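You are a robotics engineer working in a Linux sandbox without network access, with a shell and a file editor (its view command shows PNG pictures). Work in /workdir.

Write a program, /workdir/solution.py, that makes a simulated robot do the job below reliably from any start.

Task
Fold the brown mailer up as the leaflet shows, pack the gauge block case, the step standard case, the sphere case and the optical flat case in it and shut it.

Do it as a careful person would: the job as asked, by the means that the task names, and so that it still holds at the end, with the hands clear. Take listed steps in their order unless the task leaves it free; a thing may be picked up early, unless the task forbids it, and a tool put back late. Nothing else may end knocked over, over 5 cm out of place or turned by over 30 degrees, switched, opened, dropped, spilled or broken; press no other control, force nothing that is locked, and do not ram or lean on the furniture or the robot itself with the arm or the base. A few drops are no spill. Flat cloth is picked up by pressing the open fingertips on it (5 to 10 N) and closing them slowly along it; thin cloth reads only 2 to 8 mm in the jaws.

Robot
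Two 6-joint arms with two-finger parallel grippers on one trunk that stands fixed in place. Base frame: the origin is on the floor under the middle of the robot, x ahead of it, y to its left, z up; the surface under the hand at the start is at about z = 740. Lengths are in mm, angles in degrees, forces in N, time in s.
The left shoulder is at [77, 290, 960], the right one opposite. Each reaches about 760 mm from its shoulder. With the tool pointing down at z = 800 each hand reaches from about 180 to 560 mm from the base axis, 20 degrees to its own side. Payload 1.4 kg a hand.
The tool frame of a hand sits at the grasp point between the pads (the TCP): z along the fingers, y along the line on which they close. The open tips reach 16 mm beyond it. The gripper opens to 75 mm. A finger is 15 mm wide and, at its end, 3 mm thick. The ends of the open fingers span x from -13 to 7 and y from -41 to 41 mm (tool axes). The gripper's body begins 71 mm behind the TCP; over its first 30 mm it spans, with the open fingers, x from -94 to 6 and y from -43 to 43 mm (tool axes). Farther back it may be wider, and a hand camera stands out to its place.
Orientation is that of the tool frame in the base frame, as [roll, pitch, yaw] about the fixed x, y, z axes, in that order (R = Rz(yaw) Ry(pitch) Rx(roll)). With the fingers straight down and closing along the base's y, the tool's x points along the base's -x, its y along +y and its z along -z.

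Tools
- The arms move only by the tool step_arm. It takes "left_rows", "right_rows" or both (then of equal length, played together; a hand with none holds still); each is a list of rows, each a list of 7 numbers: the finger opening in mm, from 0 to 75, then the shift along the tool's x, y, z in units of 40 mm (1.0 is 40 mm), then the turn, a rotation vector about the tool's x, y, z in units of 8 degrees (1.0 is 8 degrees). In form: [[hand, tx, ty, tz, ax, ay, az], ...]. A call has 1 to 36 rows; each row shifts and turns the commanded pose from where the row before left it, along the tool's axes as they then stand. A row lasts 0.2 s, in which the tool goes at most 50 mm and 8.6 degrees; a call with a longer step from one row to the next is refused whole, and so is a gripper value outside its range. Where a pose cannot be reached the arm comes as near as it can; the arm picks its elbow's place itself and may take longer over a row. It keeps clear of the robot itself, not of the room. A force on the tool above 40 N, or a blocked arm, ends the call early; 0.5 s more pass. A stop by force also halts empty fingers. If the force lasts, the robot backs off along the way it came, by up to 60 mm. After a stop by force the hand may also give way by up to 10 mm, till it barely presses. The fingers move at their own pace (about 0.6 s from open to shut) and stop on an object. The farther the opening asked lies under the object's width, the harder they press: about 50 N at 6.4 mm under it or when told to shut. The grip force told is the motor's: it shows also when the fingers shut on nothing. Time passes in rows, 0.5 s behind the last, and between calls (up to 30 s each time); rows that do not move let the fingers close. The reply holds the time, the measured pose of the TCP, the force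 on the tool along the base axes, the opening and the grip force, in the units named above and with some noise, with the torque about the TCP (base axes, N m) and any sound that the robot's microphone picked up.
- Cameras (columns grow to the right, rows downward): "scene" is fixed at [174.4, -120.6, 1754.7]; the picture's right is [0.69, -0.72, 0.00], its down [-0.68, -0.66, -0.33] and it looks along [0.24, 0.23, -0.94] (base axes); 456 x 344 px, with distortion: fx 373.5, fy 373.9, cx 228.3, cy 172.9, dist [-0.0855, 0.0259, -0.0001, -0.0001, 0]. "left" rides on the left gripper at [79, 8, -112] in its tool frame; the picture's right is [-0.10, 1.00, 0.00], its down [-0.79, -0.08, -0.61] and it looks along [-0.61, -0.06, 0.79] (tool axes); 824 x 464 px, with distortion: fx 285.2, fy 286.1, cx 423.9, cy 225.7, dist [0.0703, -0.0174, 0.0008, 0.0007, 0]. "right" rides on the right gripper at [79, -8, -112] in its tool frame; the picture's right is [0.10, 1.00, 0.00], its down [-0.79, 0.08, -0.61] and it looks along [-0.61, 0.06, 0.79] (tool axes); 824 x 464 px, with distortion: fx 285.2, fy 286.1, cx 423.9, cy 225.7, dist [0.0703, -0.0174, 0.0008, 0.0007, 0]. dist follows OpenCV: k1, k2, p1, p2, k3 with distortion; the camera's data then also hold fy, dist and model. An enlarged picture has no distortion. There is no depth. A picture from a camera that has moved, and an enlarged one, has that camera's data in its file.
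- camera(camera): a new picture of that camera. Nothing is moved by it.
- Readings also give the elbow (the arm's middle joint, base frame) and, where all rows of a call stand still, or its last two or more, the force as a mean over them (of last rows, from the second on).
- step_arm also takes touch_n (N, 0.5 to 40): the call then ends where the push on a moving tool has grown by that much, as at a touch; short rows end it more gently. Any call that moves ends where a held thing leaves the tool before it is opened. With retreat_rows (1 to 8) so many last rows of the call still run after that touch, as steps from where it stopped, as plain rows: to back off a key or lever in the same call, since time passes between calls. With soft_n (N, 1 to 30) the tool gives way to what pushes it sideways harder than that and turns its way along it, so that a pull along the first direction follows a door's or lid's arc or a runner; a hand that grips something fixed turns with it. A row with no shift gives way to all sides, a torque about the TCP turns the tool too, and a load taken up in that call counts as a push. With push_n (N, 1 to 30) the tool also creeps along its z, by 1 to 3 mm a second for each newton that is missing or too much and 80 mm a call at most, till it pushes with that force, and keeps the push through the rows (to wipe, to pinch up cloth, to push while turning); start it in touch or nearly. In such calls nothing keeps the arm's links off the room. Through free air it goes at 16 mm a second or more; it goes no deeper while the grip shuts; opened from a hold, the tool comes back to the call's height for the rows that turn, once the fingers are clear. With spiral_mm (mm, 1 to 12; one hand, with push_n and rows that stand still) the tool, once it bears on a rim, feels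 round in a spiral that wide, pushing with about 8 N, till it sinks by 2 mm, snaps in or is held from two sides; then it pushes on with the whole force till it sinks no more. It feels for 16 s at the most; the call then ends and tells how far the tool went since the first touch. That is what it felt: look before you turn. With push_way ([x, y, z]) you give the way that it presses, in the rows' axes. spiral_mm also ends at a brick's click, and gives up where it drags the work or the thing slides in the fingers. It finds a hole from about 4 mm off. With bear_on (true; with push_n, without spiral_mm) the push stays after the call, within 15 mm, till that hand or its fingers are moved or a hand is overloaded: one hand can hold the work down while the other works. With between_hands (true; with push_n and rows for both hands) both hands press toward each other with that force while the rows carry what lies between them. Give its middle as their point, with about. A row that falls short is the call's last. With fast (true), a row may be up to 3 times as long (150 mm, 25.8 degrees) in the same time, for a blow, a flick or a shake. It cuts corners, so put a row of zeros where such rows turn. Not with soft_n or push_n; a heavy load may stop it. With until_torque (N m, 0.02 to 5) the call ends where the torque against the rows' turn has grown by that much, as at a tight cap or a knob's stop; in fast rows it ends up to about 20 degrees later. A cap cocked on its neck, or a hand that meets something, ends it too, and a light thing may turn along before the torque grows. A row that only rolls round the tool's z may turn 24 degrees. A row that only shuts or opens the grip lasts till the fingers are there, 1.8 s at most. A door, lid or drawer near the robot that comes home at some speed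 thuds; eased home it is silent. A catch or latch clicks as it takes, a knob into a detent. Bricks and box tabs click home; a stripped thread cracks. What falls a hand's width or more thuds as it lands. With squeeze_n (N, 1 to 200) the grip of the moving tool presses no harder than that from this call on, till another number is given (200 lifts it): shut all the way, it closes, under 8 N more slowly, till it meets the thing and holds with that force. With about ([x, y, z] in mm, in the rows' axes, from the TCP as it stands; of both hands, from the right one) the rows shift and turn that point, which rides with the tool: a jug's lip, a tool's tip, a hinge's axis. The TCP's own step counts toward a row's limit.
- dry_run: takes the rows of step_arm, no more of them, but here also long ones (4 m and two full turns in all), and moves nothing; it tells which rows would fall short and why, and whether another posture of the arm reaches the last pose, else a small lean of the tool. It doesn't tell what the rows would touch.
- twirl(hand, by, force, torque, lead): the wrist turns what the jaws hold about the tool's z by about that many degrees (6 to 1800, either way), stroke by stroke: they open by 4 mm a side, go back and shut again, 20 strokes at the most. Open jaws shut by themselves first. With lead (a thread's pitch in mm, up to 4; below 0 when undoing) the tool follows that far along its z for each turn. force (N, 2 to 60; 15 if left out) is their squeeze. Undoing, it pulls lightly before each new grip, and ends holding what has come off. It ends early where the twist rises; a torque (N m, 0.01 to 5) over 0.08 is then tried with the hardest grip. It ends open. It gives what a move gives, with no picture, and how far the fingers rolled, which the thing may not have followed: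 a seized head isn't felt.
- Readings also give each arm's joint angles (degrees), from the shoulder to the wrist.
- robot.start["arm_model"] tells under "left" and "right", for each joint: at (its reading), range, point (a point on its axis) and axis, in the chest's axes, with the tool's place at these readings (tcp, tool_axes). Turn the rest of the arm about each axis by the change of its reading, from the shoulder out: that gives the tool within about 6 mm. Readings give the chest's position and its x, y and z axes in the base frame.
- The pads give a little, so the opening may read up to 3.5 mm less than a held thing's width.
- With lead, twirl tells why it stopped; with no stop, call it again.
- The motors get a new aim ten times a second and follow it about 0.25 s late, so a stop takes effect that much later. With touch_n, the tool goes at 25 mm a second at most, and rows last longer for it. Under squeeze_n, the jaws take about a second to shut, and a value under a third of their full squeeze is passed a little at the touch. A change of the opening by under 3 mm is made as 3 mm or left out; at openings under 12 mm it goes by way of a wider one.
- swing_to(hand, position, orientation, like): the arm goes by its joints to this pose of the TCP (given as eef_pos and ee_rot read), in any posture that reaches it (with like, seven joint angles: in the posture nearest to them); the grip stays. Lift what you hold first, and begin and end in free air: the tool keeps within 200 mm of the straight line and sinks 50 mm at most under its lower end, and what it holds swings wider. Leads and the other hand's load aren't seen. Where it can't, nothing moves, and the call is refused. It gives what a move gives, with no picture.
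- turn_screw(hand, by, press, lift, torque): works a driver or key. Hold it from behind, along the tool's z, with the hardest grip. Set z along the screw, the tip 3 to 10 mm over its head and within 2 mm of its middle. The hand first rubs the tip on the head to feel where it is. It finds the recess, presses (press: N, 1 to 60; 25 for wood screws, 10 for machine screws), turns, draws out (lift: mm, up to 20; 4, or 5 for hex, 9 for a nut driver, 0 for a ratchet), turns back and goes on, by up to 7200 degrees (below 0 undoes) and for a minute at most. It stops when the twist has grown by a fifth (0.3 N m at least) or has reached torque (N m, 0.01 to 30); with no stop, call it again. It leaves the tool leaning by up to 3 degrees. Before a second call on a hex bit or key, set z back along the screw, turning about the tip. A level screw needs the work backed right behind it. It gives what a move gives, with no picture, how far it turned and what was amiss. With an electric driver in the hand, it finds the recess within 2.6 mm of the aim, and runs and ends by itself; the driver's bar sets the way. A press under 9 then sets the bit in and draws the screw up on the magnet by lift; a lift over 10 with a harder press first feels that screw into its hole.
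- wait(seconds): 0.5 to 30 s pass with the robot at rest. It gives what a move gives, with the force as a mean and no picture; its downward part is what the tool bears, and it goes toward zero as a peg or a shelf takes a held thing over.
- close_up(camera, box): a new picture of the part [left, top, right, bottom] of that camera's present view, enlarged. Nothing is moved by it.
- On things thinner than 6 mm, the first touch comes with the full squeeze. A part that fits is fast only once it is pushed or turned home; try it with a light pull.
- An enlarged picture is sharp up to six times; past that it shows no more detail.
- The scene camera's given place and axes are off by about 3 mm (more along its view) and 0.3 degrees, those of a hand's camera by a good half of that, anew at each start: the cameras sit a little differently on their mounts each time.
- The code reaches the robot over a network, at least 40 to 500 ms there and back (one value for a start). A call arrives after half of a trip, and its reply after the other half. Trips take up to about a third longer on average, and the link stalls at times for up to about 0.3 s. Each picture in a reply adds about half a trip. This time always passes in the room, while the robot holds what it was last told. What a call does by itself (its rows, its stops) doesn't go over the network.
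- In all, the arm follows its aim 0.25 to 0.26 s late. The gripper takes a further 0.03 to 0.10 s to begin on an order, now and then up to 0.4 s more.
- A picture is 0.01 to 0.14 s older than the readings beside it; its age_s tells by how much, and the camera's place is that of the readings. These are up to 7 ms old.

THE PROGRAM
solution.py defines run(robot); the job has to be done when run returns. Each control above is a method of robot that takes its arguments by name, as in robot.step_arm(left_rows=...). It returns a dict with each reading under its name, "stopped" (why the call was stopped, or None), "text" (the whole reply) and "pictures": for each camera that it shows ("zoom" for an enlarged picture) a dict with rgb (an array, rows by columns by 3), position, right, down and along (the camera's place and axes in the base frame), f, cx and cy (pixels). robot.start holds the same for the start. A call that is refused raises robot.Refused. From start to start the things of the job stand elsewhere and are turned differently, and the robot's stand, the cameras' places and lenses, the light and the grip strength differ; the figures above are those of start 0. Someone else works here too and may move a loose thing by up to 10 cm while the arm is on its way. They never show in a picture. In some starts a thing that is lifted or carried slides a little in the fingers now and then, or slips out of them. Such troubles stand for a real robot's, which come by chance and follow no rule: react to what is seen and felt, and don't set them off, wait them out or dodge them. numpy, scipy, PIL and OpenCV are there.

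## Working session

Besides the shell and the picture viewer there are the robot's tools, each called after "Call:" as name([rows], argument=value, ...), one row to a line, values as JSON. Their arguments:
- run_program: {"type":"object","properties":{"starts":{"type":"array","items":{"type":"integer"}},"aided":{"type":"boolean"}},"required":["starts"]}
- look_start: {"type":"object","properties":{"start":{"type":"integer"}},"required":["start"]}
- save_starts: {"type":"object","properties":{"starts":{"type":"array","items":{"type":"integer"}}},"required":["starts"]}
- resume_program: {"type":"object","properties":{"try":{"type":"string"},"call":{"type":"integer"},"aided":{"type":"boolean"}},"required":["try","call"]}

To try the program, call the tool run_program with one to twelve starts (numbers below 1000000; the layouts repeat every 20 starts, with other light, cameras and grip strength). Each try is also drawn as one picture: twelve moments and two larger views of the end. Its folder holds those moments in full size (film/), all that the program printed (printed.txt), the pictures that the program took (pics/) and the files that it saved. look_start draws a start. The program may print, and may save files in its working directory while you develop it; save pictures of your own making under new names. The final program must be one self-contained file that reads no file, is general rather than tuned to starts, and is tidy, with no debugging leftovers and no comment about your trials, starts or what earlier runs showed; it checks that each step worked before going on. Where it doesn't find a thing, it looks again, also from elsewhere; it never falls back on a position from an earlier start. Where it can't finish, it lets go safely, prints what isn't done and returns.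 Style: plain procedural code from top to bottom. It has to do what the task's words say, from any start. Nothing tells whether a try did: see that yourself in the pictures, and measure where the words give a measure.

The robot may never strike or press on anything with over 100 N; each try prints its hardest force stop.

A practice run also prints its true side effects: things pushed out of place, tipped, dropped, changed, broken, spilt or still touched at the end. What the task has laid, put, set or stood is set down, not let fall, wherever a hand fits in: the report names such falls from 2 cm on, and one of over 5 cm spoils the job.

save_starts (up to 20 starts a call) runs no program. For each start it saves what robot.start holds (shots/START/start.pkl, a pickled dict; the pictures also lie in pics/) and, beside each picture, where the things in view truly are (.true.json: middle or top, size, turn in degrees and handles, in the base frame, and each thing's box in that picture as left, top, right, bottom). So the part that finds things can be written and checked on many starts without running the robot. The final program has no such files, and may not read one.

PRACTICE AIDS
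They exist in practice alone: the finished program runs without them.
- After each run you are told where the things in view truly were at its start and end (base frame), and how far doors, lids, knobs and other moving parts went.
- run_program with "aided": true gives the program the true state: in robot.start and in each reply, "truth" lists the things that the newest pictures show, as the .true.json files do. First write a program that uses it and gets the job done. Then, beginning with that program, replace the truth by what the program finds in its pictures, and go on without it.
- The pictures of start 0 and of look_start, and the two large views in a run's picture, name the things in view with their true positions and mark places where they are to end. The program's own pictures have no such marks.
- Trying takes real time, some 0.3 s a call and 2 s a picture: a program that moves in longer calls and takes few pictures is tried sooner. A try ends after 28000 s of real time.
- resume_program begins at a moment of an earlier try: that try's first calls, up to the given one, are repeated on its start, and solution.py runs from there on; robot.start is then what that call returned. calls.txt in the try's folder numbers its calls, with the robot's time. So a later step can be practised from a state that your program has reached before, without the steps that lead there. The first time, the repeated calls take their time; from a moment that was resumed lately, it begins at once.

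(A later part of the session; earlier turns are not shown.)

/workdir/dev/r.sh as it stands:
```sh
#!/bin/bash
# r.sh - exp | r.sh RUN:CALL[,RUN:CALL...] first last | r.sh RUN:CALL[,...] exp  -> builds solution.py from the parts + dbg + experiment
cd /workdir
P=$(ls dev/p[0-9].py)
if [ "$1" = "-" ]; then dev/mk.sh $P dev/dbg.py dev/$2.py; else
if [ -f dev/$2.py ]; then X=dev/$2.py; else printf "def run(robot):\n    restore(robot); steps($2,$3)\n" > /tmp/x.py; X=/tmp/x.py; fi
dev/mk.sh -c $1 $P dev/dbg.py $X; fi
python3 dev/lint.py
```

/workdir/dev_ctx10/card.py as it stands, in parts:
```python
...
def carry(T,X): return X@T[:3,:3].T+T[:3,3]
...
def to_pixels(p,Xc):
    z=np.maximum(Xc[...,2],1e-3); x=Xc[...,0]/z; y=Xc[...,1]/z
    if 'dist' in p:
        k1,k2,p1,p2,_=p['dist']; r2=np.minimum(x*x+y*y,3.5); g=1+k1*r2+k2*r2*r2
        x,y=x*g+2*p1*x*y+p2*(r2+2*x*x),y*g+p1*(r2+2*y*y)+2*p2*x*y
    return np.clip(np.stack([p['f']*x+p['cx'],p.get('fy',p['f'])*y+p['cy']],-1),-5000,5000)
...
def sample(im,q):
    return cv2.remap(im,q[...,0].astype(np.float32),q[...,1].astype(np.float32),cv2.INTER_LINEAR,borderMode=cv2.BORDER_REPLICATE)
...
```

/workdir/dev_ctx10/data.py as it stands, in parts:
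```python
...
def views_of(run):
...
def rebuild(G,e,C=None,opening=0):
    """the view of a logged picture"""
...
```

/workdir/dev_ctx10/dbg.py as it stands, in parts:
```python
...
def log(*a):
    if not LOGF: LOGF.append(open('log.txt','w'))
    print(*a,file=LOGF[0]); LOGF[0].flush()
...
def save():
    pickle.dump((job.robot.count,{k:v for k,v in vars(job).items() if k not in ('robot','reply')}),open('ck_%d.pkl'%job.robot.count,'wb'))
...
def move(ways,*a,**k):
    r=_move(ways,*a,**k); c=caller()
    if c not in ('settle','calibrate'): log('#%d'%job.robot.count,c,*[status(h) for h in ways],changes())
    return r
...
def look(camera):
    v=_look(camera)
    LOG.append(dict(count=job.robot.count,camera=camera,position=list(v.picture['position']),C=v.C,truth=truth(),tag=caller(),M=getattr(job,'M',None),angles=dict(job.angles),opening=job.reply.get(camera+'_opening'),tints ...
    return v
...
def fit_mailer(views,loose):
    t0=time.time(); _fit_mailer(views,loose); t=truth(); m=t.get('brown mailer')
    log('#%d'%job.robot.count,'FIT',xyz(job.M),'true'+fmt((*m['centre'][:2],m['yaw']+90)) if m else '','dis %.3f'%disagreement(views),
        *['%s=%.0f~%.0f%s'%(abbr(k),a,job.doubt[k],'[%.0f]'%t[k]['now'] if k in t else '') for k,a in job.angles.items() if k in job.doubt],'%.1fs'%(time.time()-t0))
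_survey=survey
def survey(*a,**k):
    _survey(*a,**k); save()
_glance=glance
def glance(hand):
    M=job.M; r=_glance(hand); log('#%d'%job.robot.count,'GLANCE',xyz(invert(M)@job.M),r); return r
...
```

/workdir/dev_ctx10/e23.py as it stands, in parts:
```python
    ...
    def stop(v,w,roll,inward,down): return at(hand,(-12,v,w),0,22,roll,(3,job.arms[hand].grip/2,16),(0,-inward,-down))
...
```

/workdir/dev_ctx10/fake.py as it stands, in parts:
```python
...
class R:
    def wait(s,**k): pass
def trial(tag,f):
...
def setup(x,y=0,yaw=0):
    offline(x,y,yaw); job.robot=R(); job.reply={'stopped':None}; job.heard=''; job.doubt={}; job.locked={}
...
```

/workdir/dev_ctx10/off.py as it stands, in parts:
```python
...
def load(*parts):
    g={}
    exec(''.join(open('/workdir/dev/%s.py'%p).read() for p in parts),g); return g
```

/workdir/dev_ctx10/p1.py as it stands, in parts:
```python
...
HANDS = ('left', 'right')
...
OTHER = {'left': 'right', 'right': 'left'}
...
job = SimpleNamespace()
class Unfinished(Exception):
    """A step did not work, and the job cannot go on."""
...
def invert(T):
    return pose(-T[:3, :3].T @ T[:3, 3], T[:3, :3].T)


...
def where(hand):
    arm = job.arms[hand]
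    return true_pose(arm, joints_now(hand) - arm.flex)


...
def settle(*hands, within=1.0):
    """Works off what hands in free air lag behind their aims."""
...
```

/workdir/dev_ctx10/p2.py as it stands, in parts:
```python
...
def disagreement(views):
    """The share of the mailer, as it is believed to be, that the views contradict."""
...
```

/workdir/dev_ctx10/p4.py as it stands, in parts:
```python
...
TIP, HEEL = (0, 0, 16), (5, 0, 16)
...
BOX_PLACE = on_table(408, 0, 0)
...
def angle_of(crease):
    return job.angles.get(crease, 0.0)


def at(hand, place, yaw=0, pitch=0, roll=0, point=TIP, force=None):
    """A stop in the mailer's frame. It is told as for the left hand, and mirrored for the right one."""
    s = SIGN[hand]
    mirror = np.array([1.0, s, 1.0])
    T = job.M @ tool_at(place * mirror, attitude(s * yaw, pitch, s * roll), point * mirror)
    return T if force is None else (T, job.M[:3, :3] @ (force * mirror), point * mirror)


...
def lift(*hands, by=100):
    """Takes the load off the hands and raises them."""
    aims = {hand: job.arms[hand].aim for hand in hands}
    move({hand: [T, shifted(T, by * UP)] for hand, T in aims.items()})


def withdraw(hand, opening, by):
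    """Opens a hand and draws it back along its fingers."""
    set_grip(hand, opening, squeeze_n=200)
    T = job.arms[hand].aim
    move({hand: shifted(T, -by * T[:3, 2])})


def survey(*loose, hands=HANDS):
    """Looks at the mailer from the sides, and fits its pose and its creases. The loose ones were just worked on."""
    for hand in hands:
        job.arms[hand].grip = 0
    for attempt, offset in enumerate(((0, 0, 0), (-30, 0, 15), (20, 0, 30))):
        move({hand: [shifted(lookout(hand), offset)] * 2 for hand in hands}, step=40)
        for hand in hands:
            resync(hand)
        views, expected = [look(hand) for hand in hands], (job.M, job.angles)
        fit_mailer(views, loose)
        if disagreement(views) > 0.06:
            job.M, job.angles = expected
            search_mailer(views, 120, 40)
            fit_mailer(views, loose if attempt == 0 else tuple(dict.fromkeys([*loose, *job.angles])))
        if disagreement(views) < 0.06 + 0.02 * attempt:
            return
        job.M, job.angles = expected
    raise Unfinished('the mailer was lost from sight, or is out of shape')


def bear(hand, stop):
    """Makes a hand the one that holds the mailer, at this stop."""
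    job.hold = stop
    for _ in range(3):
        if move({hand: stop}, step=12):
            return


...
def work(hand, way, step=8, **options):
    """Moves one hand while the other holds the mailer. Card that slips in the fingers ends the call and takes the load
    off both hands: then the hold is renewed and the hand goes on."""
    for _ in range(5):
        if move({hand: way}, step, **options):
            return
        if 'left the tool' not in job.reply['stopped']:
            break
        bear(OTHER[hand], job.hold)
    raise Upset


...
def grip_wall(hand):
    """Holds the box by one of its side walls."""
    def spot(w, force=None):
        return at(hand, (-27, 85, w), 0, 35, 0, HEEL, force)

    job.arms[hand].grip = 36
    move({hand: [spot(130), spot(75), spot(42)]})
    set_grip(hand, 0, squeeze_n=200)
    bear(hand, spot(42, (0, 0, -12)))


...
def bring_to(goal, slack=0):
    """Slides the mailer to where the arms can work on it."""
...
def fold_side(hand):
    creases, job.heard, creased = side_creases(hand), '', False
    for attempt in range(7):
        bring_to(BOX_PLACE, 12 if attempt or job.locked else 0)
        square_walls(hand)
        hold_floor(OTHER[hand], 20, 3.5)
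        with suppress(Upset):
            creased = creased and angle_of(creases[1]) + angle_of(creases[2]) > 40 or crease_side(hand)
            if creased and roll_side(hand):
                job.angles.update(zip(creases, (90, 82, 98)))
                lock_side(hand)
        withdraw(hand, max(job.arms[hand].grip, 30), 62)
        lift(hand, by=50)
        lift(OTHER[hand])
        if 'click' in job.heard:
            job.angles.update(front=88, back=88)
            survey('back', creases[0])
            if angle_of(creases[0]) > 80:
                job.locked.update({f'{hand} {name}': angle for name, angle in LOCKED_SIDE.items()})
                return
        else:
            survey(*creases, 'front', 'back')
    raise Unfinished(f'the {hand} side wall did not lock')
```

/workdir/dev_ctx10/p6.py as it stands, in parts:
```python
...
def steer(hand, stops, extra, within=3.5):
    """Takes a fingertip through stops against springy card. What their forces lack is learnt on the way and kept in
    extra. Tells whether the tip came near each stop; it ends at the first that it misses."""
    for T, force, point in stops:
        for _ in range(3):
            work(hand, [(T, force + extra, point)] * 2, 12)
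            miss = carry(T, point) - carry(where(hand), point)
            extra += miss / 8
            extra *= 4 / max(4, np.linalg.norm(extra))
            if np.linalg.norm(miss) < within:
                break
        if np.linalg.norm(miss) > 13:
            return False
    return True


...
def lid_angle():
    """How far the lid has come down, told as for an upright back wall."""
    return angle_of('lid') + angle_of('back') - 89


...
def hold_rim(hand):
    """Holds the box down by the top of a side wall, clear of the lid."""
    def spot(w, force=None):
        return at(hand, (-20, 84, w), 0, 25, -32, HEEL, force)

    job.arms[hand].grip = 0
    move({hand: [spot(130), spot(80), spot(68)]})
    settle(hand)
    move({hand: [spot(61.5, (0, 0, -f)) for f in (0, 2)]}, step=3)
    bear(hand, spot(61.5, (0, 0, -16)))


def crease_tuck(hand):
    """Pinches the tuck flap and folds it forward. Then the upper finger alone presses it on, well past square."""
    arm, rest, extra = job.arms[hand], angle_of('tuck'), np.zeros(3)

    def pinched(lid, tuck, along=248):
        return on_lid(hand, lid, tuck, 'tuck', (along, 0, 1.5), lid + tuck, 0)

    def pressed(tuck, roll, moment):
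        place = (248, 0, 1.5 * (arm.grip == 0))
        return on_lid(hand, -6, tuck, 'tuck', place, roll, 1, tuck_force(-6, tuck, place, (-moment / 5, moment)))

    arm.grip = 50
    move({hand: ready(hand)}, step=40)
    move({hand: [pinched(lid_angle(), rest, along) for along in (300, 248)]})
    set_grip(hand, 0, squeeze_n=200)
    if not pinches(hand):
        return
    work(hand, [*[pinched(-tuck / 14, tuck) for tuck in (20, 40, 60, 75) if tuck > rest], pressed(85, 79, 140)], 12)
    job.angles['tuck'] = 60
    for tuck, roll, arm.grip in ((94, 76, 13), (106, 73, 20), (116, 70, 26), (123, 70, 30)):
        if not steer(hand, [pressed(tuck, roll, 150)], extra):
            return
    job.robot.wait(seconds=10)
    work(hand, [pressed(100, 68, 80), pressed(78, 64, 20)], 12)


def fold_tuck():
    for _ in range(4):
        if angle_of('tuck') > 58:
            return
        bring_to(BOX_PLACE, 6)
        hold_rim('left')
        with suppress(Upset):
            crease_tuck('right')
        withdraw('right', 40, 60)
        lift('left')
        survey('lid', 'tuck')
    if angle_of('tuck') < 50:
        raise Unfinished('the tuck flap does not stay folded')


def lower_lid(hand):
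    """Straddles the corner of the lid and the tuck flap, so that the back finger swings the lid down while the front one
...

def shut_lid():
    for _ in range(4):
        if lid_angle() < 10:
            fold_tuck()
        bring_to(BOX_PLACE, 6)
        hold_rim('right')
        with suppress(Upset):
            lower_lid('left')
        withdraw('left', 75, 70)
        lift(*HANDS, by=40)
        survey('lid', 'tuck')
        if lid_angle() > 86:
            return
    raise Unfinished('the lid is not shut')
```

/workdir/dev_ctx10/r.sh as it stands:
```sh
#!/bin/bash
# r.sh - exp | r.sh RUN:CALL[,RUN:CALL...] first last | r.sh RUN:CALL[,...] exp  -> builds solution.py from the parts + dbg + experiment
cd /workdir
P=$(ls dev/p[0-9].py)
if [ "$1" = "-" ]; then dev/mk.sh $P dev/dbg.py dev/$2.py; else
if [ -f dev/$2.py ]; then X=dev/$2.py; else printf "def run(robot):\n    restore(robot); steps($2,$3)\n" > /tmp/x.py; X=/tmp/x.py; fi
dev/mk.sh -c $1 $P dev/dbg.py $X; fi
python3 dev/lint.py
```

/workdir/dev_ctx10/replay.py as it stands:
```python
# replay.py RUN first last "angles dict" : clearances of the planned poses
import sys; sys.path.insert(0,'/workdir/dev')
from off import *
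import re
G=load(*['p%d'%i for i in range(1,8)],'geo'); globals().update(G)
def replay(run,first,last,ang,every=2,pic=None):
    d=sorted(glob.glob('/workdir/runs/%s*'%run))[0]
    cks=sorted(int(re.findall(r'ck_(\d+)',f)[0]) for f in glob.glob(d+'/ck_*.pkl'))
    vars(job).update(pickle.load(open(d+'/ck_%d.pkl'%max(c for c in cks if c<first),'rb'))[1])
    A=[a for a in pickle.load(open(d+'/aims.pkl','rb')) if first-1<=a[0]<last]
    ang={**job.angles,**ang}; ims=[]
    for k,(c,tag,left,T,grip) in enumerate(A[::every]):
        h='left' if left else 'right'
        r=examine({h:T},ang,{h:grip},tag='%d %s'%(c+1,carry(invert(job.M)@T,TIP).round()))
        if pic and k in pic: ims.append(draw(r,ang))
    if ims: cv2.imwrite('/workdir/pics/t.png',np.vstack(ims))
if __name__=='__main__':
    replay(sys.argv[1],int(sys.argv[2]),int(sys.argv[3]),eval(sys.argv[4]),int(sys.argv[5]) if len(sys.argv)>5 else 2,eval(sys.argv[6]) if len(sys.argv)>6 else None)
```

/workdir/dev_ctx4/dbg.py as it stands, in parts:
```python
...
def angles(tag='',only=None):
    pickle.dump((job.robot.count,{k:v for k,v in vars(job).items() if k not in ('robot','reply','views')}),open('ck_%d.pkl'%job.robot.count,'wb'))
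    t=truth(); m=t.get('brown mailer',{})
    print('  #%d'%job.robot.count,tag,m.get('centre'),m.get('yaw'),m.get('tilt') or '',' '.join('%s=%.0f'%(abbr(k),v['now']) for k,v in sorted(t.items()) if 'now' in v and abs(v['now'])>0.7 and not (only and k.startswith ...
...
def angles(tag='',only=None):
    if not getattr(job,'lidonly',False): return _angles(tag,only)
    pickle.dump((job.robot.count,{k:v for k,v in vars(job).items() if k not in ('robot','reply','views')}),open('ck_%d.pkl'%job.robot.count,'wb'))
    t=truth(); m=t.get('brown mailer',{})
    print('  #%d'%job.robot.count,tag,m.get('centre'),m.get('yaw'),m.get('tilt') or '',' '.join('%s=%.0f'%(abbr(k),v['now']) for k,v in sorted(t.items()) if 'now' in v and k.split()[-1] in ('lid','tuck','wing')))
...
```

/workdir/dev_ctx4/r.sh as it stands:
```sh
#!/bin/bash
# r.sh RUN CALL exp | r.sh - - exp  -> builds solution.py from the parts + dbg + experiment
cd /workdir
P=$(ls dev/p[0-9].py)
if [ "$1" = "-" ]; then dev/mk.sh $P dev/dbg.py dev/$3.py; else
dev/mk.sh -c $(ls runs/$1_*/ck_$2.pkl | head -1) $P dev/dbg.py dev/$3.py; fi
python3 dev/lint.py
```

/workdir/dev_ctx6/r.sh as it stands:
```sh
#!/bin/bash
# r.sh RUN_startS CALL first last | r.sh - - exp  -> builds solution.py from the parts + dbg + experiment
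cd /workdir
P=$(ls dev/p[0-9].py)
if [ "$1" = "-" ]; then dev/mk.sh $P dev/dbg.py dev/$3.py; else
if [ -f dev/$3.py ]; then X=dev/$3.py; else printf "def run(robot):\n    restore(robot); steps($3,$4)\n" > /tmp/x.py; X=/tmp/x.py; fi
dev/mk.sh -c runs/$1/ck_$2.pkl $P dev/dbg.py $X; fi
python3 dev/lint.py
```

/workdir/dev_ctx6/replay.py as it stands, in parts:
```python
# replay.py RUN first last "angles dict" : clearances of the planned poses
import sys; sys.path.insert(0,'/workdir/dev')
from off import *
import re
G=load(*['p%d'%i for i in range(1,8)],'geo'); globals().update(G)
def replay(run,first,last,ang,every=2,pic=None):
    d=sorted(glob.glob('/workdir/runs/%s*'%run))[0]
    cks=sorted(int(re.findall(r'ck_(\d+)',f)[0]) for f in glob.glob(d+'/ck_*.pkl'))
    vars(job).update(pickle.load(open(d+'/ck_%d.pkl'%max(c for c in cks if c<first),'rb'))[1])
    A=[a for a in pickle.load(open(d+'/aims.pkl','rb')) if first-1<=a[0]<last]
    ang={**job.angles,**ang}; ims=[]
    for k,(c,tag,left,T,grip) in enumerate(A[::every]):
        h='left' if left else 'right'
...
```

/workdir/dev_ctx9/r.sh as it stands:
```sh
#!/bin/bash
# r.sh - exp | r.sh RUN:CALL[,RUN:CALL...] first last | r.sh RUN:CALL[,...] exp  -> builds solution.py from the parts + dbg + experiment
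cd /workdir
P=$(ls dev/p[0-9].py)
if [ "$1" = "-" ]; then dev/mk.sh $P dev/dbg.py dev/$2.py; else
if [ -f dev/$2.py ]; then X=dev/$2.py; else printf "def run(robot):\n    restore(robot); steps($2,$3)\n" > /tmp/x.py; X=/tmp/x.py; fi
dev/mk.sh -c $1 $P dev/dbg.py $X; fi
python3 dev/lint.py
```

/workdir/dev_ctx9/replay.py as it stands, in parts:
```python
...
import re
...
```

```bash
cd /workdir && sed -n '/===== 13/,$p' runs/076_start4/log.txt | cut -c1-200; sed -n '/===== 13/,$p' runs/076_start0/log.txt | cut -c1-200
```

```text
===== 13 the tuck flap call 684
#685 hold_rim l(-17,82,73) e(3,-2,5) F(-0,-1,-2) o0.0 
#689 hold_rim l(-19,85,62) e(1,1,1) F(-1,-0,-2) o0.0 
#690 hold_rim l(-19,86,62) e(1,2,0) F(0,0,-16) o0.0 
#691 crease_tuck r(-38,-199,132) e(2,1,2) F(-2,0,-0) o49.8 
#692 crease_tuck r(65,3,199) e(3,-0,1) F(-1,-1,-1) o49.8 
#693 crease_tuck grip r 2.0 lid=-4 op(376,-55,12,1) tuck=2
#694 crease_tuck r(37,0,168) e(0,0,-1) F(1,-0,-6) o2.0 lid=-6 tuck=86
#695 crease_tuck r(37,-1,168) e(0,-1,2) F(1,-1,-4) o13.4 lid=-0 tuck=80
#696 crease_tuck r(38,0,168) e(1,0,8) F(1,0,-4) o20.9 
#697 crease_tuck r(38,-1,167) e(1,-1,7) F(2,-0,-5) o21.1 tuck=82
#698 crease_tuck r(37,-1,162) e(0,-1,2) F(2,0,-6) o21.1 tuck=100
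#699 crease_tuck r(36,-1,153) e(-1,-1,-1) F(-0,1,-6) o26.5 lid=1 tuck=123
#700 crease_tuck r(22,-11,97) e(-16,-11,-54) F(-0,-1,-1) o29.6 ga(377,16,13,179) lid=-1
#701 crease_tuck r(39,-0,144) e(0,-0,-7) F(-1,0,1) o29.6 tuck=71
#702 crease_tuck r(40,-1,146) e(1,-1,-5) F(-0,0,1) o29.6 
#704 crease_tuck r(35,-2,166) e(-3,-2,-9) F(1,-1,2) o29.6 lid=-2 tuck=58
#705 withdraw grip r 39.4 tuck=55
#706 withdraw r(1,-42,198) e(0,1,5) F(-2,-1,-0) o39.6 
#707 lift l(-18,85,161) e(2,1,-0) F(-1,1,1) o0.0 
#708 survey l(-34,217,205) e(1,0,0) F(2,-0,1) o0.0 r(-28,-230,205) e(2,1,1) F(-1,0,-1) o0.0 
#710 FIT (407.2,-6.8,-0.3) true(398,-16,0) dis 0.001 lid=-5~1 tuck=53~0[54] Rwin=96~1[89] Lwin=98~1[92] back=92~0 front=90~0 0.4s
#711 hold_rim l(-19,85,68) e(1,1,0) F(-0,-0,-1) o0.0 
#715 hold_rim l(-20,84,63) e(0,-0,1) F(-0,1,-2) o0.0 
#716 hold_rim l(-19,84,62) e(1,-0,1) F(-1,0,-15) o0.0 Ltop=84
#717 crease_tuck r(-25,-209,130) e(2,0,2) F(-1,1,0) o50.5 
#718 crease_tuck r(44,0,196) e(-0,0,1) F(2,0,-1) o50.5 Linn=95
#719 crease_tuck grip r 2.0 
#720 crease_tuck r(35,3,169) e(-2,3,-1) F(-0,-1,-2) o2.0 lid=-6 tuck=86
#721 crease_tuck r(35,-0,162) e(-1,-0,-4) F(0,-0,-4) o12.9 lid=-0 tuck=96
#722 crease_tuck r(35,-0,162) e(-1,-0,-4) F(0,-1,-3) o13.1 
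#723 crease_tuck r(36,-0,162) e(-1,-0,-4) F(0,0,-3) o12.9 
#724 crease_tuck r(36,-1,161) e(-0,-1,2) F(2,1,-2) o20.2 
#725 crease_tuck r(39,-1,160) e(2,-1,6) F(1,-0,-4) o26.5 lid=-2 tuck=102
#726 crease_tuck r(39,-0,159) e(2,-0,4) F(1,0,-4) o26.5 tuck=108
#727 crease_tuck r(39,-0,157) e(1,-0,3) F(1,1,-4) o26.5 tuck=114
#728 crease_tuck r(40,-0,154) e(2,-0,3) F(2,1,-4) o29.9 tuck=126
#730 crease_tuck r(37,-1,170) e(-2,-1,-5) F(-0,1,1) o29.6 Ltop=86 lid=-0 tuck=74
#731 withdraw grip r 39.6 tuck=71
#732 withdraw r(1,-41,197) e(1,2,3) F(-1,-1,0) o39.6 
#733 lift l(-19,83,162) e(1,-1,0) F(-0,-0,1) o0.0 
#734 survey l(-35,216,204) e(1,0,-1) F(0,-0,-0) o0.0 r(-29,-231,204) e(1,0,-0) F(1,1,1) o0.0 
#736 FIT (407.6,-6.7,-0.3) true(398,-16,0) dis 0.001 lid=-4~0 tuck=71~0[71] Rwin=96~1[89] Lwin=98~1[92] back=93~0 front=90~0 0.6s
===== 14 shutting the lid call 736
#737 hold_rim r(-18,-97,62) e(2,0,2) F(0,-0,-2) o0.0 
#741 hold_rim r(-21,-85,59) e(-1,-1,-2) F(-0,1,-1) o0.0 
STOPPED 742 stopped in row 4 (right hand): the arm was blocked; the commanded pose is now the measured one
#742 hold_rim r(-24,-97,49) e(0,0,0) F(-0,0,0) o0.0 
#743 hold_rim r(-89,-129,7) e(-69,-45,-54) F(-0,-0,1) o0.0 
#744 lower_lid l(62,-23,192) e(2,0,-2) F(1,-0,-0) o52.4 
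#745 lower_lid l(30,-20,173) e(3,0,-4) F(4,-1,0) o52.4 lid=2
#746 lower_lid l(28,-20,174) e(1,0,-3) F(1,0,-0) o52.4 
#747 lower_lid l(26,-21,168) e(1,-1,1) F(1,-0,-1) o52.4 tuck=84
#748 lower_lid l(22,-21,161) e(-1,-1,0) F(4,-1,-1) o52.4 lid=4 tuck=100
#749 lower_lid l(19,-21,156) e(-0,-1,-1) F(3,-1,-2) o36.4 tuck=109
#750 lower_lid l(12,-21,150) e(1,-1,1) F(-1,1,-3) o36.4 lid=7 tuck=116
#751 lower_lid l(4,-19,137) e(8,1,-1) F(-2,2,-3) o36.0 back=91 lid=9 tuck=126
#752 lower_lid l(1,-20,136) e(5,-0,-1) F(-2,-0,-3) o36.0 
#753 lower_lid l(-1,-20,136) e(3,0,-1) F(1,-0,-3) o36.4 ga(375,17,13,179) lid=10
#754 lower_lid l(-16,-20,122) e(4,0,0) F(1,-0,-3) o36.2 lid=23
#755 lower_lid l(-16,-20,122) e(3,-0,0) F(-2,-0,-3) o36.4 
#756 lower_lid l(-29,-20,105) e(3,-0,2) F(-1,-1,-3) o36.4 lid=36
#757 lower_lid l(-29,-20,105) e(3,0,1) F(-1,1,-1) o36.4 
#758 lower_lid l(-36,-19,87) e(3,1,3) F(-3,1,-2) o36.4 M(396,-15,1,0) lid=48
#759 lower_lid l(-37,-20,87) e(2,0,2) F(-2,1,-1) o36.4 tuck=124
#760 lower_lid l(-41,-20,70) e(2,-0,2) F(1,-0,-4) o36.4 lid=59
#761 lower_lid l(-37,-18,68) e(-23,2,-17) F(0,0,-1) o42.8 M(391,-16,1,-3) ga(371,17,13,177) lid=83 op(369,-54,12,-2) sp(419,-52,15,-1) st(419,11,12,-3) tuck=96
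#762 lower_lid l(-25,-17,74) e(-12,3,-11) F(-0,0,0) o42.8 
#763 lower_lid l(-14,-23,87) e(-1,-3,2) F(0,-0,0) o42.8 M(397,-17,1,0) ga(375,15,13,179) lid=76 op(376,-56,12,1) sp(426,-53,15,1) st(423,11,12,-1) tuck=101
#764 lower_lid l(-10,-22,83) e(5,-2,5) F(1,0,0) o59.8 
#765 lower_lid l(-15,-20,78) e(1,-0,-0) F(-1,-1,0) o59.8 
#766 lower_lid l(-11,-26,74) e(7,-6,9) F(0,-1,-2) o63.8 
#767 lower_lid l(-17,-20,66) e(1,-0,1) F(-1,1,-3) o63.9 lid=84 tuck=95
#768 lower_lid l(-20,-19,58) e(-2,1,-4) F(0,1,-6) o63.8 lid=91 tuck=88
#770 lower_lid l(-18,-20,74) e(-2,-0,-1) F(-0,0,1) o63.8 
#771 withdraw grip l 74.8 
#772 withdraw l(-16,29,124) e(0,-1,-1) F(-1,0,0) o74.8 
#773 lift l(-17,29,163) e(-1,-1,-1) F(-1,1,-1) o74.8 r(-22,-84,100) e(-2,0,-1) F(-0,1,2) o0.0 M(398,-13,1,0) ga(375,18,13,179) op(376,-52,12,1) sp(427,-49,15,1) st(424,15,12,-1)
#774 survey l(-27,247,203) e(1,0,-2) F(1,-1,0) o0.0 r(-33,-217,203) e(0,-0,-2) F(1,1,1) o0.0 Linn=94
#778 FIT (406.8,-3.1,0.4) true(398,-13,0) dis 0.000 lid=95~3 tuck=84~3 Rwin=96~4[89] Lwin=98~4[92] back=93~0 front=90~0 0.8s
===== 13 the tuck flap call 713
#714 hold_rim l(-13,83,73) e(7,-1,5) F(-0,0,-1) o0.0 
#718 hold_rim l(-21,83,62) e(-1,-1,0) F(0,-1,-4) o0.0 
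#719 hold_rim l(-22,83,63) e(-2,-1,1) F(1,-1,-17) o0.0 
#720 crease_tuck r(-39,-200,131) e(1,-0,1) F(-1,-0,-1) o49.5 
#721 crease_tuck r(62,3,198) e(0,-0,-1) F(-5,-1,-0) o49.5 
#722 crease_tuck grip r 2.2 Lout=90 tuck=0
#723 crease_tuck r(35,-1,168) e(-2,-1,-1) F(1,2,-6) o2.2 M(423,-11,1,0) lid=-4 st(451,19,12,178) tuck=84
#724 crease_tuck r(36,-2,168) e(-0,-2,2) F(-0,-0,-5) o13.4 
#725 crease_tuck r(35,-1,160) e(-1,-1,0) F(2,1,-5) o19.8 tuck=102
#726 crease_tuck r(37,-2,151) e(-1,-2,-3) F(2,1,-4) o26.4 tuck=121
#727 crease_tuck r(37,-2,151) e(-1,-2,-4) F(1,1,-4) o26.4 
#728 crease_tuck r(37,-2,151) e(-1,-2,-4) F(1,1,-3) o26.2 
#729 crease_tuck r(38,-1,151) e(-0,-1,1) F(2,2,-4) o30.6 
#731 crease_tuck r(36,-1,171) e(-2,-1,-4) F(0,-1,1) o30.1 lid=-1 tuck=75
#732 withdraw grip r 40.3 tuck=71
#733 withdraw r(-0,-40,197) e(-1,3,3) F(-1,-1,1) o40.3 
#734 lift l(-20,82,163) e(-0,-2,2) F(0,-1,1) o0.0 
#735 survey l(-35,215,204) e(2,-1,-0) F(-1,1,-1) o0.0 r(-30,-232,204) e(-1,-1,-0) F(1,1,0) o0.0 
#737 FIT (420.3,-10.5,-0.5) true(423,-11,0) dis 0.001 lid=-5~1 tuck=71~0[71] Rwin=101~1[97] Lwin=99~1[94] back=92~0 front=90~0 0.5s
===== 14 shutting the lid call 737
#738 grip_wall r(-23,-96,47) e(4,4,5) F(1,-0,-2) o36.1 M(433,-10,1,4) ga(410,18,13,3) lid=1 op(415,-46,12,5) sp(457,-44,15,-176) st(458,23,12,-177) tuck=101
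#739 grip_wall grip r 8.8 M(439,-8,2,0) ga(418,22,13,0) op(419,-42,12,1) sp(461,-42,15,-180) st(470,25,12,173) tuck=71
#740 grip_wall r(-22,-82,48) e(5,3,6) F(0,1,-16) o8.8 
#741 shove r(-31,-76,47) e(8,-1,5) F(-1,-0,-2) o8.8 M(433,-3,2,-1 t1) ga(412,27,13,-1 t1) op(412,-38,12,0 t1) sp(454,-38,16,-180 t1) st(464,29,13,172 t1)
#742 let_go_wall r(-19,-86,47) e(8,-1,5) F(-1,1,-1) o8.8 
#743 let_go_wall grip r 35.9 
#744 lift r(-26,-86,142) e(1,-1,0) F(-0,2,1) o35.9 
#745 survey l(-33,216,203) e(2,-1,-2) F(-1,-0,-0) o0.0 r(-37,-217,206) e(-2,-1,2) F(1,-0,0) o0.0 
#747 FIT (430.2,-2.6,-1.0) true(432,-3,-1) dis 0.000 lid=-4~1 tuck=71~0[71] Rwin=101~1[97] Lwin=99~1[94] back=93~0 front=90~0 0.3s
#748 grip_wall r(-24,-83,45) e(3,2,3) F(0,0,-2) o36.1 lid=-2 tuck=114
#749 grip_wall grip r 8.8 M(436,-2,1,-1) ga(415,28,13,-1) op(415,-37,12,0) sp(457,-37,15,179) st(466,30,12,173) tuck=108
#750 grip_wall r(-23,-85,46) e(4,0,4) F(2,1,-15) o8.8 Rinn=96 Rtop=84
#751 shove r(-41,-82,45) e(7,2,3) F(-2,-1,-0) o8.8 M(420,-1,2,-1) ga(399,30,13,-1) op(400,-35,12,0) sp(442,-36,16,-180) st(451,31,13,173)
#752 let_go_wall r(-20,-84,45) e(7,1,3) F(-1,-0,0) o8.8 
#753 let_go_wall grip r 35.9 M(426,2,1,2) ga(403,31,13,2) op(407,-34,12,3) sp(448,-33,15,-178) st(455,35,12,176) tuck=71
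#754 lift r(-28,-88,144) e(-1,-3,2) F(-0,0,2) o35.9 
#755 survey l(-33,216,203) e(2,-0,-2) F(-2,1,0) o0.0 r(-35,-217,203) e(-0,-0,-1) F(-0,0,-0) o0.0 
#757 FIT (423.4,2.7,1.9) true(426,2,2) dis 0.000 lid=-5~1 tuck=71~0[71] Rwin=101~1[96] Lwin=99~1[94] back=92~0 front=90~0 0.4s
#758 hold_rim r(-20,-84,69) e(-0,0,1) F(0,1,-1) o0.0 
#762 hold_rim r(-18,-83,63) e(2,1,1) F(1,1,-4) o0.0 
#763 hold_rim r(-18,-84,62) e(2,-0,1) F(2,-0,-16) o0.0 Rinn=88 Rtop=93
#764 lower_lid l(61,-22,190) e(-0,-2,-0) F(-2,1,-0) o51.7 
#765 lower_lid l(29,-20,174) e(2,0,-2) F(1,-1,-0) o51.7 lid=2
#766 lower_lid l(28,-21,169) e(3,-1,2) F(-0,0,-2) o51.7 lid=4 tuck=79
#767 lower_lid l(27,-21,169) e(3,-1,2) F(-1,1,-1) o51.7 tuck=81
#768 lower_lid l(21,-21,161) e(-2,-1,0) F(4,-2,-2) o51.7 lid=6 tuck=98
#769 lower_lid l(20,-20,157) e(0,-0,-0) F(0,0,-3) o35.9 tuck=108
#770 lower_lid l(13,-21,152) e(2,-1,3) F(-1,1,-5) o35.9 lid=10 tuck=113
#771 lower_lid l(12,-21,151) e(1,-1,2) F(1,-0,-4) o35.9 
#772 lower_lid l(0,-20,137) e(4,0,-0) F(0,1,-4) o35.9 lid=14 tuck=122
#773 lower_lid l(-1,-20,135) e(3,-0,-2) F(1,-0,-4) o35.9 
#774 lower_lid l(-16,-20,120) e(3,0,-2) F(-0,2,-4) o36.1 lid=28
#775 lower_lid l(-17,-20,120) e(3,0,-2) F(-1,1,-3) o36.1 
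#776 lower_lid l(-29,-20,103) e(3,0,-1) F(-1,1,-2) o36.3 lid=41
#777 lower_lid l(-29,-20,102) e(3,0,-1) F(-2,1,0) o36.3 
#778 lower_lid l(-36,-20,86) e(3,-0,2) F(-2,1,-0) o36.3 lid=52
#779 lower_lid l(-39,-20,70) e(3,0,2) F(-2,1,-4) o36.3 lid=62 tuck=120
#780 lower_lid l(-33,-17,67) e(-20,3,-18) F(-0,1,-2) o43.3 lid=85 tuck=94
#781 lower_lid l(-27,-19,72) e(-14,1,-13) F(-2,1,2) o43.1 
#782 lower_lid l(-12,-26,91) e(1,-6,6) F(-1,-0,0) o43.1 back=91
#783 lower_lid l(-15,-17,77) e(0,3,-2) F(0,-0,0) o60.1 
#784 lower_lid l(-15,-19,79) e(1,1,-0) F(1,-1,-0) o60.1 
#785 lower_lid l(-17,-21,67) e(1,-1,2) F(-0,-0,0) o64.0 
#786 lower_lid l(-18,-19,59) e(-0,1,-3) F(-0,0,-7) o64.2 lid=91 tuck=88
#788 lower_lid l(-18,-21,76) e(-1,-1,1) F(-0,-0,0) o64.0 
#789 withdraw grip l 75.0 
#790 withdraw l(-16,27,121) e(0,-3,-3) F(1,0,0) o75.0 
#791 lift l(-17,26,163) e(-1,-3,-1) F(-0,-0,1) o75.0 r(-20,-82,104) e(0,2,2) F(0,0,2) o0.0 
#792 survey l(-17,248,205) e(2,0,0) F(-1,-0,-0) o0.0 r(-40,-214,205) e(2,1,1) F(2,1,1) o0.0 
#794 FIT (422.9,4.3,2.1) true(426,2,2) dis 0.000 lid=90~2 tuck=87~2 Rwin=101~4[96] Lwin=99~4[94] back=93~0 front=90~0 0.4s
```

```bash
cd /workdir && python3 - <<'E'
import re
def sub(f,a,b,n=1):
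    s=open(f).read(); assert s.count(a)>=1,(f,a); open(f,'w').write(s.replace(a,b) if n==0 else s.replace(a,b,n))
sub('dev/p4.py',"""        views, expected = [look(hand) for hand in hands], (job.M, job.angles)
        fit_mailer(views, loose)""","""        views, expected = [look(hand) for hand in hands], (job.M, job.angles)
        fit_mailer(views, loose)""")
sub('dev/p4.py',"""        if disagreement(views) < 0.06 + 0.02 * attempt:
            return
""","""        if disagreement(views) < 0.06 + 0.02 * attempt:
            return views
""")
sub('dev/p4.py','''def bear(hand, stop):
    """Makes a hand the one that holds the mailer, at this stop."""
    job.hold = stop
    for _ in range(3):
        if move({hand: stop}, step=12):
            return
''','''def miss_of(hand, stop):
    T, _, point = stop
    return carry(T, point) - carry(where(hand), point)


def bear(hand, stop):
    """Makes a hand the one that holds the mailer, at this stop. Tells whether it has stayed there."""
    job.hold = stop
    for _ in range(3):
        if np.linalg.norm(miss_of(hand, stop)) > 14 or move({hand: stop}, step=12):
            break
    return np.linalg.norm(miss_of(hand, stop)) < 9
''')
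sub('dev/p4.py',"""        if 'left the tool' not in job.reply['stopped']:
            break
        bear(OTHER[hand], job.hold)
""","""        if 'left the tool' not in job.reply['stopped'] or not bear(OTHER[hand], job.hold):
            break
""")
sub('dev/p4.py','''    """Holds the box by one of its side walls."""
    def spot(w, force=None):
        return at(hand, (-27, 85, w), 0, 35, 0, HEEL, force)
''','''    """Holds the box by one of its side walls, leaning clear of the tuck flap once that is folded."""
    def spot(w, force=None):
        return at(hand, (-27, 85, w), 0, 35 if angle_of('tuck') < 20 else 47, 0, HEEL, force)
''')
sub('dev/p6.py',"""            miss = carry(T, point) - carry(where(hand), point)
""","""            miss = miss_of(hand, (T, force, point))
""")
sub('dev/p6.py','''    """Holds the box down by the top of a side wall, clear of the lid."""
    def spot(w, force=None):
        return at(hand, (-20, 84, w), 0, 25, -32, HEEL, force)

    job.arms[hand].grip = 0
    move({hand: [spot(130), spot(80), spot(68)]})
    settle(hand)
    move({hand: [spot(61.5, (0, 0, -f)) for f in (0, 2)]}, step=3)
    bear(hand, spot(61.5, (0, 0, -16)))
''','''    """Holds the box down by the top of a side wall, clear of the lid. The hand finds this narrow seat by its own camera."""
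    def spot(w, force=None):
        return at(hand, (-20, 84, w), 0, 25, -32, HEEL, force)

    job.arms[hand].grip, surveyed = 0, job.M
    move({hand: [spot(130), spot(80), spot(72), spot(72)]})
    seen = glance(hand)
    above, stops, job.M = spot(68), [spot(61.5, (0, 0, -f)) for f in (0, 2, 5, 14)], surveyed
    if not seen:
        raise Upset
    move({hand: above})
    settle(hand)
    move({hand: stops[:2]}, step=3)
    if not all(bear(hand, stop) for stop in stops[2:]):
        raise Upset
''')
sub('dev/p6.py',"((94, 76, 13), (106, 73, 20), (116, 70, 26), (123, 70, 30))","((94, 76, 13), (104, 73, 20), (112, 71, 24), (118, 70, 28))")
sub('dev/p6.py',"""        hold_rim('left')
        with suppress(Upset):
            crease_tuck('right')
""","""        with suppress(Upset):
            hold_rim('left')
            crease_tuck('right')
""")
s=open('dev/p6.py').read()
s=s[:s.index('def shut_lid')]+'''def press_lid(hand):
    """Presses home a lid whose tuck flap is already behind the front wall."""
    def spot(w, force=None):
        return at(hand, (-30, 0, w), -60, 20, 0, HEEL, force)

    job.arms[hand].grip = 0
    move({hand: [spot(150), spot(100)]})
    move({hand: [spot(58, (0, 0, -f)) for f in (2, 12)]}, step=6)
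    job.robot.wait(seconds=10)
    job.angles.update(lid=90, tuck=88)
    lift(hand)


def label_height(views):
    """How far the label lies above its place on a shut lid, by its shift between the left and the right view."""
    top, sights = np.stack(np.meshgrid(np.arange(-46, 47), np.arange(-72, 73), 57.5), -1)[:, :, 0], []
    for view in views:
        white = sample(view.bare.astype(np.float32), to_pixels(view.picture, carry(invert(view.C) @ job.M, top)))
        if white.mean() < 0.3:
            return np.inf
        _, v, w = carry(invert(job.M), view.C[:3, 3])
        sights.append((np.average(top[..., 1], weights=white), v / (w - 57.5)))
    across, slant = np.subtract(*sights)
    return -across / slant


def shut_lid():
    for _ in range(6):
        if lid_angle() > 68:
            press_lid('left')
        else:
            if lid_angle() < 10:
                fold_tuck()
            bring_to(BOX_PLACE, 14)
            with suppress(Upset):
                hold_rim('right')
                lower_lid('left')
            withdraw('left', 75, 70)
            lift(*HANDS, by=40)
        views = survey('lid', 'tuck')
        if lid_angle() > 86 and label_height(views) < 1.8:
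            return
    raise Unfinished('the lid is not shut')
'''
open('dev/p6.py','w').write(s)
sub('dev/dbg.py',"""    _survey(*a,**k); save()
""","""    r=_survey(*a,**k); save(); return r
_label_height=label_height
def label_height(views):
    r=_label_height(views); log('LABEL %.1f'%r); return r
""")
E
cat > /tmp/lab.py <<'E'
import sys; sys.path.insert(0,'/workdir/dev')
from replay import *
from data import views_of,rebuild
for run in sys.argv[1:]:
    L=views_of(run); c=L[-1]['count']; vars(job).update(pickle.load(open('runs/%s/ck_%d.pkl'%(run,c),'rb'))[1])
    V=[rebuild(G,e) for e in L[-2:]]
    top=np.stack(np.meshgrid(np.arange(-46, 47), np.arange(-72, 73), 57.5), -1)[:, :, 0]
    print(run,'%.2f'%label_height(V),[sample(view.bare.astype(np.float32), to_pixels(view.picture, carry(invert(view.C) @ job.M, top))).mean().round(2) for view in V])
E
python3 /tmp/lab.py 076_start{0,2,4,5,6,9} 075_start{1,3,14,18}; cat dev/fake.py
```

```text
076_start0 0.22 [np.float32(0.62), np.float32(0.62)]
076_start2 0.36 [np.float32(0.62), np.float32(0.62)]
076_start4 -0.21 [np.float32(0.63), np.float32(0.64)]
076_start5 -0.15 [np.float32(0.61), np.float32(0.62)]
076_start6 6.62 [np.float32(0.63), np.float32(0.64)]
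076_start9 -0.71 [np.float32(0.61), np.float32(0.62)]
075_start1 0.17 [np.float32(0.62), np.float32(0.62)]
075_start3 0.28 [np.float32(0.62), np.float32(0.63)]
075_start14 0.05 [np.float32(0.63), np.float32(0.63)]
075_start18 -0.23 [np.float32(0.63), np.float32(0.63)]
# fake.py: runs motion-only steps on a robot without physics; reports joint room and the commanded camera's x
import sys; sys.path.insert(0,'/workdir/dev')
from replay import *
np.set_printoptions(precision=0,suppress=True,linewidth=200)
REC=[]
_cf=G['command_for']
def cf(arm,T,load):
    C=_cf(arm,T,load); q=arm.q; qc=solve(arm,C,q)[0]
    short=apart(true_pose(arm,q),T)[0]
    room=-short if short>1 else min(min((x-arm.limits[:,0]).min(),(arm.limits[:,1]-x).min(),x[2]-12) for x in (q,qc))
    cam=carry(C,(98,0,-121)); REC.append((arm is job.arms['left'],room,cam[0]-np.interp(abs(cam[1]),(130,210,300),(175,147,100)),T,q)); return C
def play(commands,**k):
    for h in commands:
        job.arms[h].command=commands[h][-1]; job.reply[h+'_opening']=2.4 if not job.arms[h].grip else job.arms[h].grip
    return True
G.update(command_for=cf,play=play,settle=lambda *a,**k:None,glance=lambda h:True,survey=lambda *a,**k:None,where=lambda h:job.arms[h].aim)
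class R:
    def wait(s,**k): pass
def trial(tag,f):
    for h in HANDS:
        job.arms[h].q=solve_true(job.arms[h],lookout(h),Q0)[0]; job.arms[h].aim=lookout(h); job.arms[h].load=np.zeros(6)
    REC.clear(); f()
    out=[]
    for left in (True,False):
        r=[x for x in REC if x[0]==left]
        if r: w=min(r,key=lambda x:x[1]); out.append('%s room %3.0f trunk %3.0f'%('RL'[left],w[1],min(x[2] for x in r)))
    print('  %-12s'%tag,' | '.join(out))
def setup(x,y=0,yaw=0):
    offline(x,y,yaw); job.robot=R(); job.reply={'stopped':None}; job.heard=''; job.doubt={}; job.locked={}
if __name__=='__main__':
  for x in (408,):
    setup(x); print(x); job.angles={'back':74,'front':76}
    trial('hold',lambda:[hold_floor(h,20,3.5) for h in HANDS])
    trial('ears',lambda:[(move({h:ready(h)}),fold_ear(h,w)) for h in HANDS for w in ('front','back')])
    trial('nudge back',lambda:[(move({h:ready(h)}),nudge_back(h)) for h in HANDS])
    trial('nudge front',lambda:[(move({h:ready(h)}),nudge_front(h)) for h in HANDS])
    trial('crease',lambda:[crease_side(h) for h in HANDS])
    trial('roll',lambda:[roll_side(h) for h in HANDS])
    trial('lock28',lambda:[move({h:by_side(h,84.8,15,0,0,28,0)}) for h in HANDS])
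    job.angles.update(back=89); trial('gripwall',lambda:[grip_wall(h) for h in HANDS])
    trial('wing',lambda:[fold_wing(h,150) for h in HANDS])
    trial('tuck',lambda:crease_tuck('right'))
    trial('rim',lambda:hold_rim('right'))
    job.angles.update(back=89,lid=0,tuck=68); trial('lid',lambda:lower_lid('left')); job.angles.update(back=89,lid=55,tuck=68); trial('lid again',lambda:lower_lid('left'))
```

```bash
cd /workdir && cat > /tmp/f2.py <<'E'
import sys; sys.path.insert(0,'/workdir/dev')
from fake import *
G['lift']=lambda *a,**k:None
for x,y,yaw in ((408,0,0),(386,0,0),(430,0,0),(408,22,6),(408,-22,-6),(408,22,-6),(408,-22,6),(392,-16,6),(392,16,-6),(340,0,0),(480,0,0),(408,80,20),(408,-80,-20)):
    setup(x,y,yaw); print(x,y,yaw)
    job.angles.update(back=89,tuck=70); trial('gripwall',lambda:grip_wall('right'))
    job.angles.update(back=89,tuck=0); trial('gripwall35',lambda:grip_wall('right'))
    if abs(x-408)<30 and abs(y)<30:
        trial('rim',lambda:hold_rim('right'))
        job.angles.update(back=89,lid=0,tuck=68); trial('lid',lambda:lower_lid('left'))
    trial('press',lambda:press_lid('left'))
E
python3 /tmp/f2.py
```

```text
408 0 0
  gripwall     R room  26 trunk   2
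  gripwall35   R room  25 trunk  21
  rim          R room  23 trunk  43
  lid          L room  20 trunk 155
  press        L room  20 trunk 124
386 0 0
  gripwall     R room  27 trunk -18
  gripwall35   R room  26 trunk   0
  rim          R room  24 trunk  22
  lid          L room  22 trunk 133
  press        L room  21 trunk 103
430 0 0
  gripwall     R room  25 trunk  22
  gripwall35   R room  24 trunk  41
  rim          R room  22 trunk  65
  lid          L room  16 trunk 177
  press        L room  18 trunk 145
408 22 6
  gripwall     R room  26 trunk  11
  gripwall35   R room  26 trunk  30
  rim          R room  23 trunk  58
  lid          L room  21 trunk 158
  press        L room  20 trunk 115
408 -22 -6
  gripwall     R room  25 trunk  -5
  gripwall35   R room  26 trunk  14
  rim          R room  23 trunk  30
  lid          L room  11 trunk 147
  press        L room  19 trunk 131
408 22 -6
  gripwall     R room  24 trunk  -2
  gripwall35   R room  25 trunk  16
  rim          R room  22 trunk  21
  lid          L room  14 trunk 170
  press        L room  20 trunk 147
408 -22 6
  gripwall     R room  27 trunk  17
  gripwall35   R room  27 trunk  34
  rim          R room  23 trunk  74
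  lid          L room  21 trunk 140
  press        L room  19 trunk 112
392 -16 6
  gripwall     R room  27 trunk   1
  gripwall35   R room  28 trunk  17
  rim          R room  24 trunk  56
  lid          L room  22 trunk 127
  press        L room  21 trunk  96
392 16 -6
  gripwall     R room  25 trunk -16
  gripwall35   R room  26 trunk   1
  rim          R room  24 trunk   6
  lid          L room  19 trunk 151
  press        L room  21 trunk 129
340 0 0
  gripwall     R room  28 trunk -58
  gripwall35   R room  27 trunk -42
  press        L room  23 trunk  58
480 0 0
  gripwall     R room  20 trunk  67
  gripwall35   R room  19 trunk  89
  press        L room  12 trunk 194
408 80 20
  gripwall     R room  24 trunk  40
  gripwall35   R room  24 trunk  60
  press        L room  21 trunk 101
408 -80 -20
  gripwall     R room  25 trunk -11
  gripwall35   R room  24 trunk   5
  press        L room  16 trunk 116
```

```bash
cd /workdir && sed -i "s/35 if angle_of('tuck') < 20 else 47/35 if angle_of('tuck') < 20 else 43/" dev/p4.py && dev/r.sh 076_start6:770 14 14
```

```text
built 1986 lines
```

Call:
resume_program(try="076_start6", call=770, aided=true)

```text
start 6: the program ran to its end; ended at 1637 s after 7 calls; force stops 0; side effects: none; picture: runs/077_start6/film.png
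truly, at the start (base frame, mm): brown mailer middle [351.0, 21.0, 741.0], turned -91.0 degrees; gauge block case middle [381.0, 365.0, 750.0], turned 48.0 degrees; brown mailer inside top [355.0, 21.0, 743.0], turned -91.0 degrees; step standard case middle [498.0, 205.0, 749.0], turned 1.0 degrees; sphere case middle [339.0, -367.0, 752.0], turned -59.0 degrees; optical flat case middle [455.0, -236.0, 749.0], turned 98.0 degrees; brown mailer left front ear middle [271.0, 130.0, 741.0], turned to -0.0 degrees (shut 90.0, open 0.0); brown mailer left outer wall middle [352.0, 138.0, 741.0], turned to -0.0 degrees (shut 90.0, open 0.0); brown mailer left wall top middle [353.0, 171.0, 741.0], turned to 0.0 degrees (shut 90.0, open 0.0); brown mailer front wall middle [269.0, 21.0, 741.0], turned to 0.0 degrees (shut 90.0, open 0.0); brown mailer left inner wall middle [353.0, 202.0, 741.0], turned to 0.0 degrees (shut 90.0, open 0.0); brown mailer left back ear middle [434.0, 129.0, 741.0], turned to 0.0 degrees (shut 90.0, open 0.0); brown mailer right wall top middle [350.0, -129.0, 741.0], turned to 0.0 degrees (shut 90.0, open 0.0); brown mailer right outer wall middle [350.0, -97.0, 741.0], turned to -0.0 degrees (shut 90.0, open 0.0); brown mailer right inner wall middle [350.0, -161.0, 741.0], turned to 0.0 degrees (shut 90.0, open 0.0); brown mailer right front ear middle [269.0, -87.0, 741.0], turned to -0.0 degrees (shut 90.0, open 0.0)
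truly, at the end (base frame, mm): brown mailer right wall top middle [404.0, -100.0, 799.0], turned to 94.9 degrees (shut 90.0, open 0.0); brown mailer left wall top middle [411.0, 70.0, 800.0], turned to 83.5 degrees (shut 90.0, open 0.0); brown mailer right outer wall middle [404.0, -104.0, 771.0], turned to 89.6 degrees (shut 90.0, open 0.0); brown mailer right lid wing middle [405.0, -90.0, 776.0], turned to 96.7 degrees (shut 90.0, open 0.0); brown mailer left outer wall middle [411.0, 73.0, 771.0], turned to 89.6 degrees (shut 90.0, open 0.0); brown mailer right inner wall middle [404.0, -97.0, 770.0], turned to 85.0 degrees (shut 90.0, open 0.0); brown mailer left inner wall middle [410.0, 66.0, 772.0], turned to 95.8 degrees (shut 90.0, open 0.0); brown mailer left lid wing middle [411.0, 60.0, 776.0], turned to 93.8 degrees (shut 90.0, open 0.0); brown mailer lid middle [408.0, -15.0, 797.0], turned to 91.3 degrees (shut 90.0, open 0.0); brown mailer front wall middle [353.0, -13.0, 770.0], turned to 89.3 degrees (shut 90.0, open 0.0); brown mailer tuck flap middle [356.0, -13.0, 769.0], turned to 88.2 degrees (shut 90.0, open 0.0); brown mailer back wall middle [461.0, -17.0, 771.0], turned to 91.2 degrees (shut 90.0, open 0.0); red stop ring middle [395.0, -470.0, 750.0], turned -90.0 degrees; probe hood middle [485.0, -470.0, 772.0], turned -90.0 degrees; blue lens middle [315.0, -470.0, 750.0], turned -90.0 degrees; leaflet middle [747.0, -7.0, 873.0], turned -90.0 degrees
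truly, parts that move: brown mailer left front ear turns from 90 (shut) to 0 (open) degrees: -0 at the start, -9.4 to 149.6 on the way, 89.5 at the end; brown mailer left outer wall turns from 90 (shut) to 0 (open) degrees: -0 at the start, -0 to 90.4 on the way, 89.6 at the end; brown mailer left wall top turns from 90 (shut) to 0 (open) degrees: 0 at the start, -0.2 to 103 on the way, 83.5 at the end; brown mailer front wall turns from 90 (shut) to 0 (open) degrees: 0 at the start, 0 to 138.3 on the way, 89.3 at the end; brown mailer left inner wall turns from 90 (shut) to 0 (open) degrees: 0 at the start, -4.7 to 110.9 on the way, 95.8 at the end; brown mailer left back ear turns from 90 (shut) to 0 (open) degrees: 0 at the start, -11.2 to 151.6 on the way, 89.5 at the end; brown mailer right wall top turns from 90 (shut) to 0 (open) degrees: 0 at the start, -0.2 to 103.2 on the way, 94.9 at the end; brown mailer right outer wall turns from 90 (shut) to 0 (open) degrees: -0 at the start, -0.1 to 92 on the way, 89.6 at the end
DONE 14@770
```

```bash
cd /workdir && tail -8 runs/077_start6/log.txt | cut -c1-200; dev/r.sh - all
```

```text
===== 14 shutting the lid call 770
#771 press_lid l(-4,17,99) e(-1,1,-1) F(-0,0,-0) o0.0 back=91 M(407,-15,2,-2) front=89 ga(390,14,13,178) Lfrear=90 Linn=96 Ltop=84 Lwin=94 lid=85 op(384,-48,12,178) Rtop=95 Rwin=97 sp(433,-51,15,-3) s
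#772 press_lid l(-33,2,58) e(-3,2,-0) F(1,-2,-12) o0.0 lid=91 tuck=88
#774 lift l(-32,0,157) e(-2,0,-1) F(1,1,2) o0.0 Rinn=85
#775 survey l(-41,214,205) e(1,-1,1) F(-0,0,0) o0.0 r(-27,-218,204) e(1,-1,-1) F(-2,-0,-0) o0.0 Lout=90 Rfrear=90 Rout=90
#777 FIT (412.1,-11.0,-2.0) true(407,-15,-2) dis 0.000 lid=91~2 tuck=87~2 Rwin=101~4[97] Lwin=98~4[94] back=93~0 front=90~0 0.6s
LABEL 1.3
built 1985 lines
```

```bash
cd /workdir && sed -i "s/label_height(views) < 1.8/label_height(views) < 2.2/" dev/p6.py && dev/r.sh - all
```

```text
built 1985 lines
```

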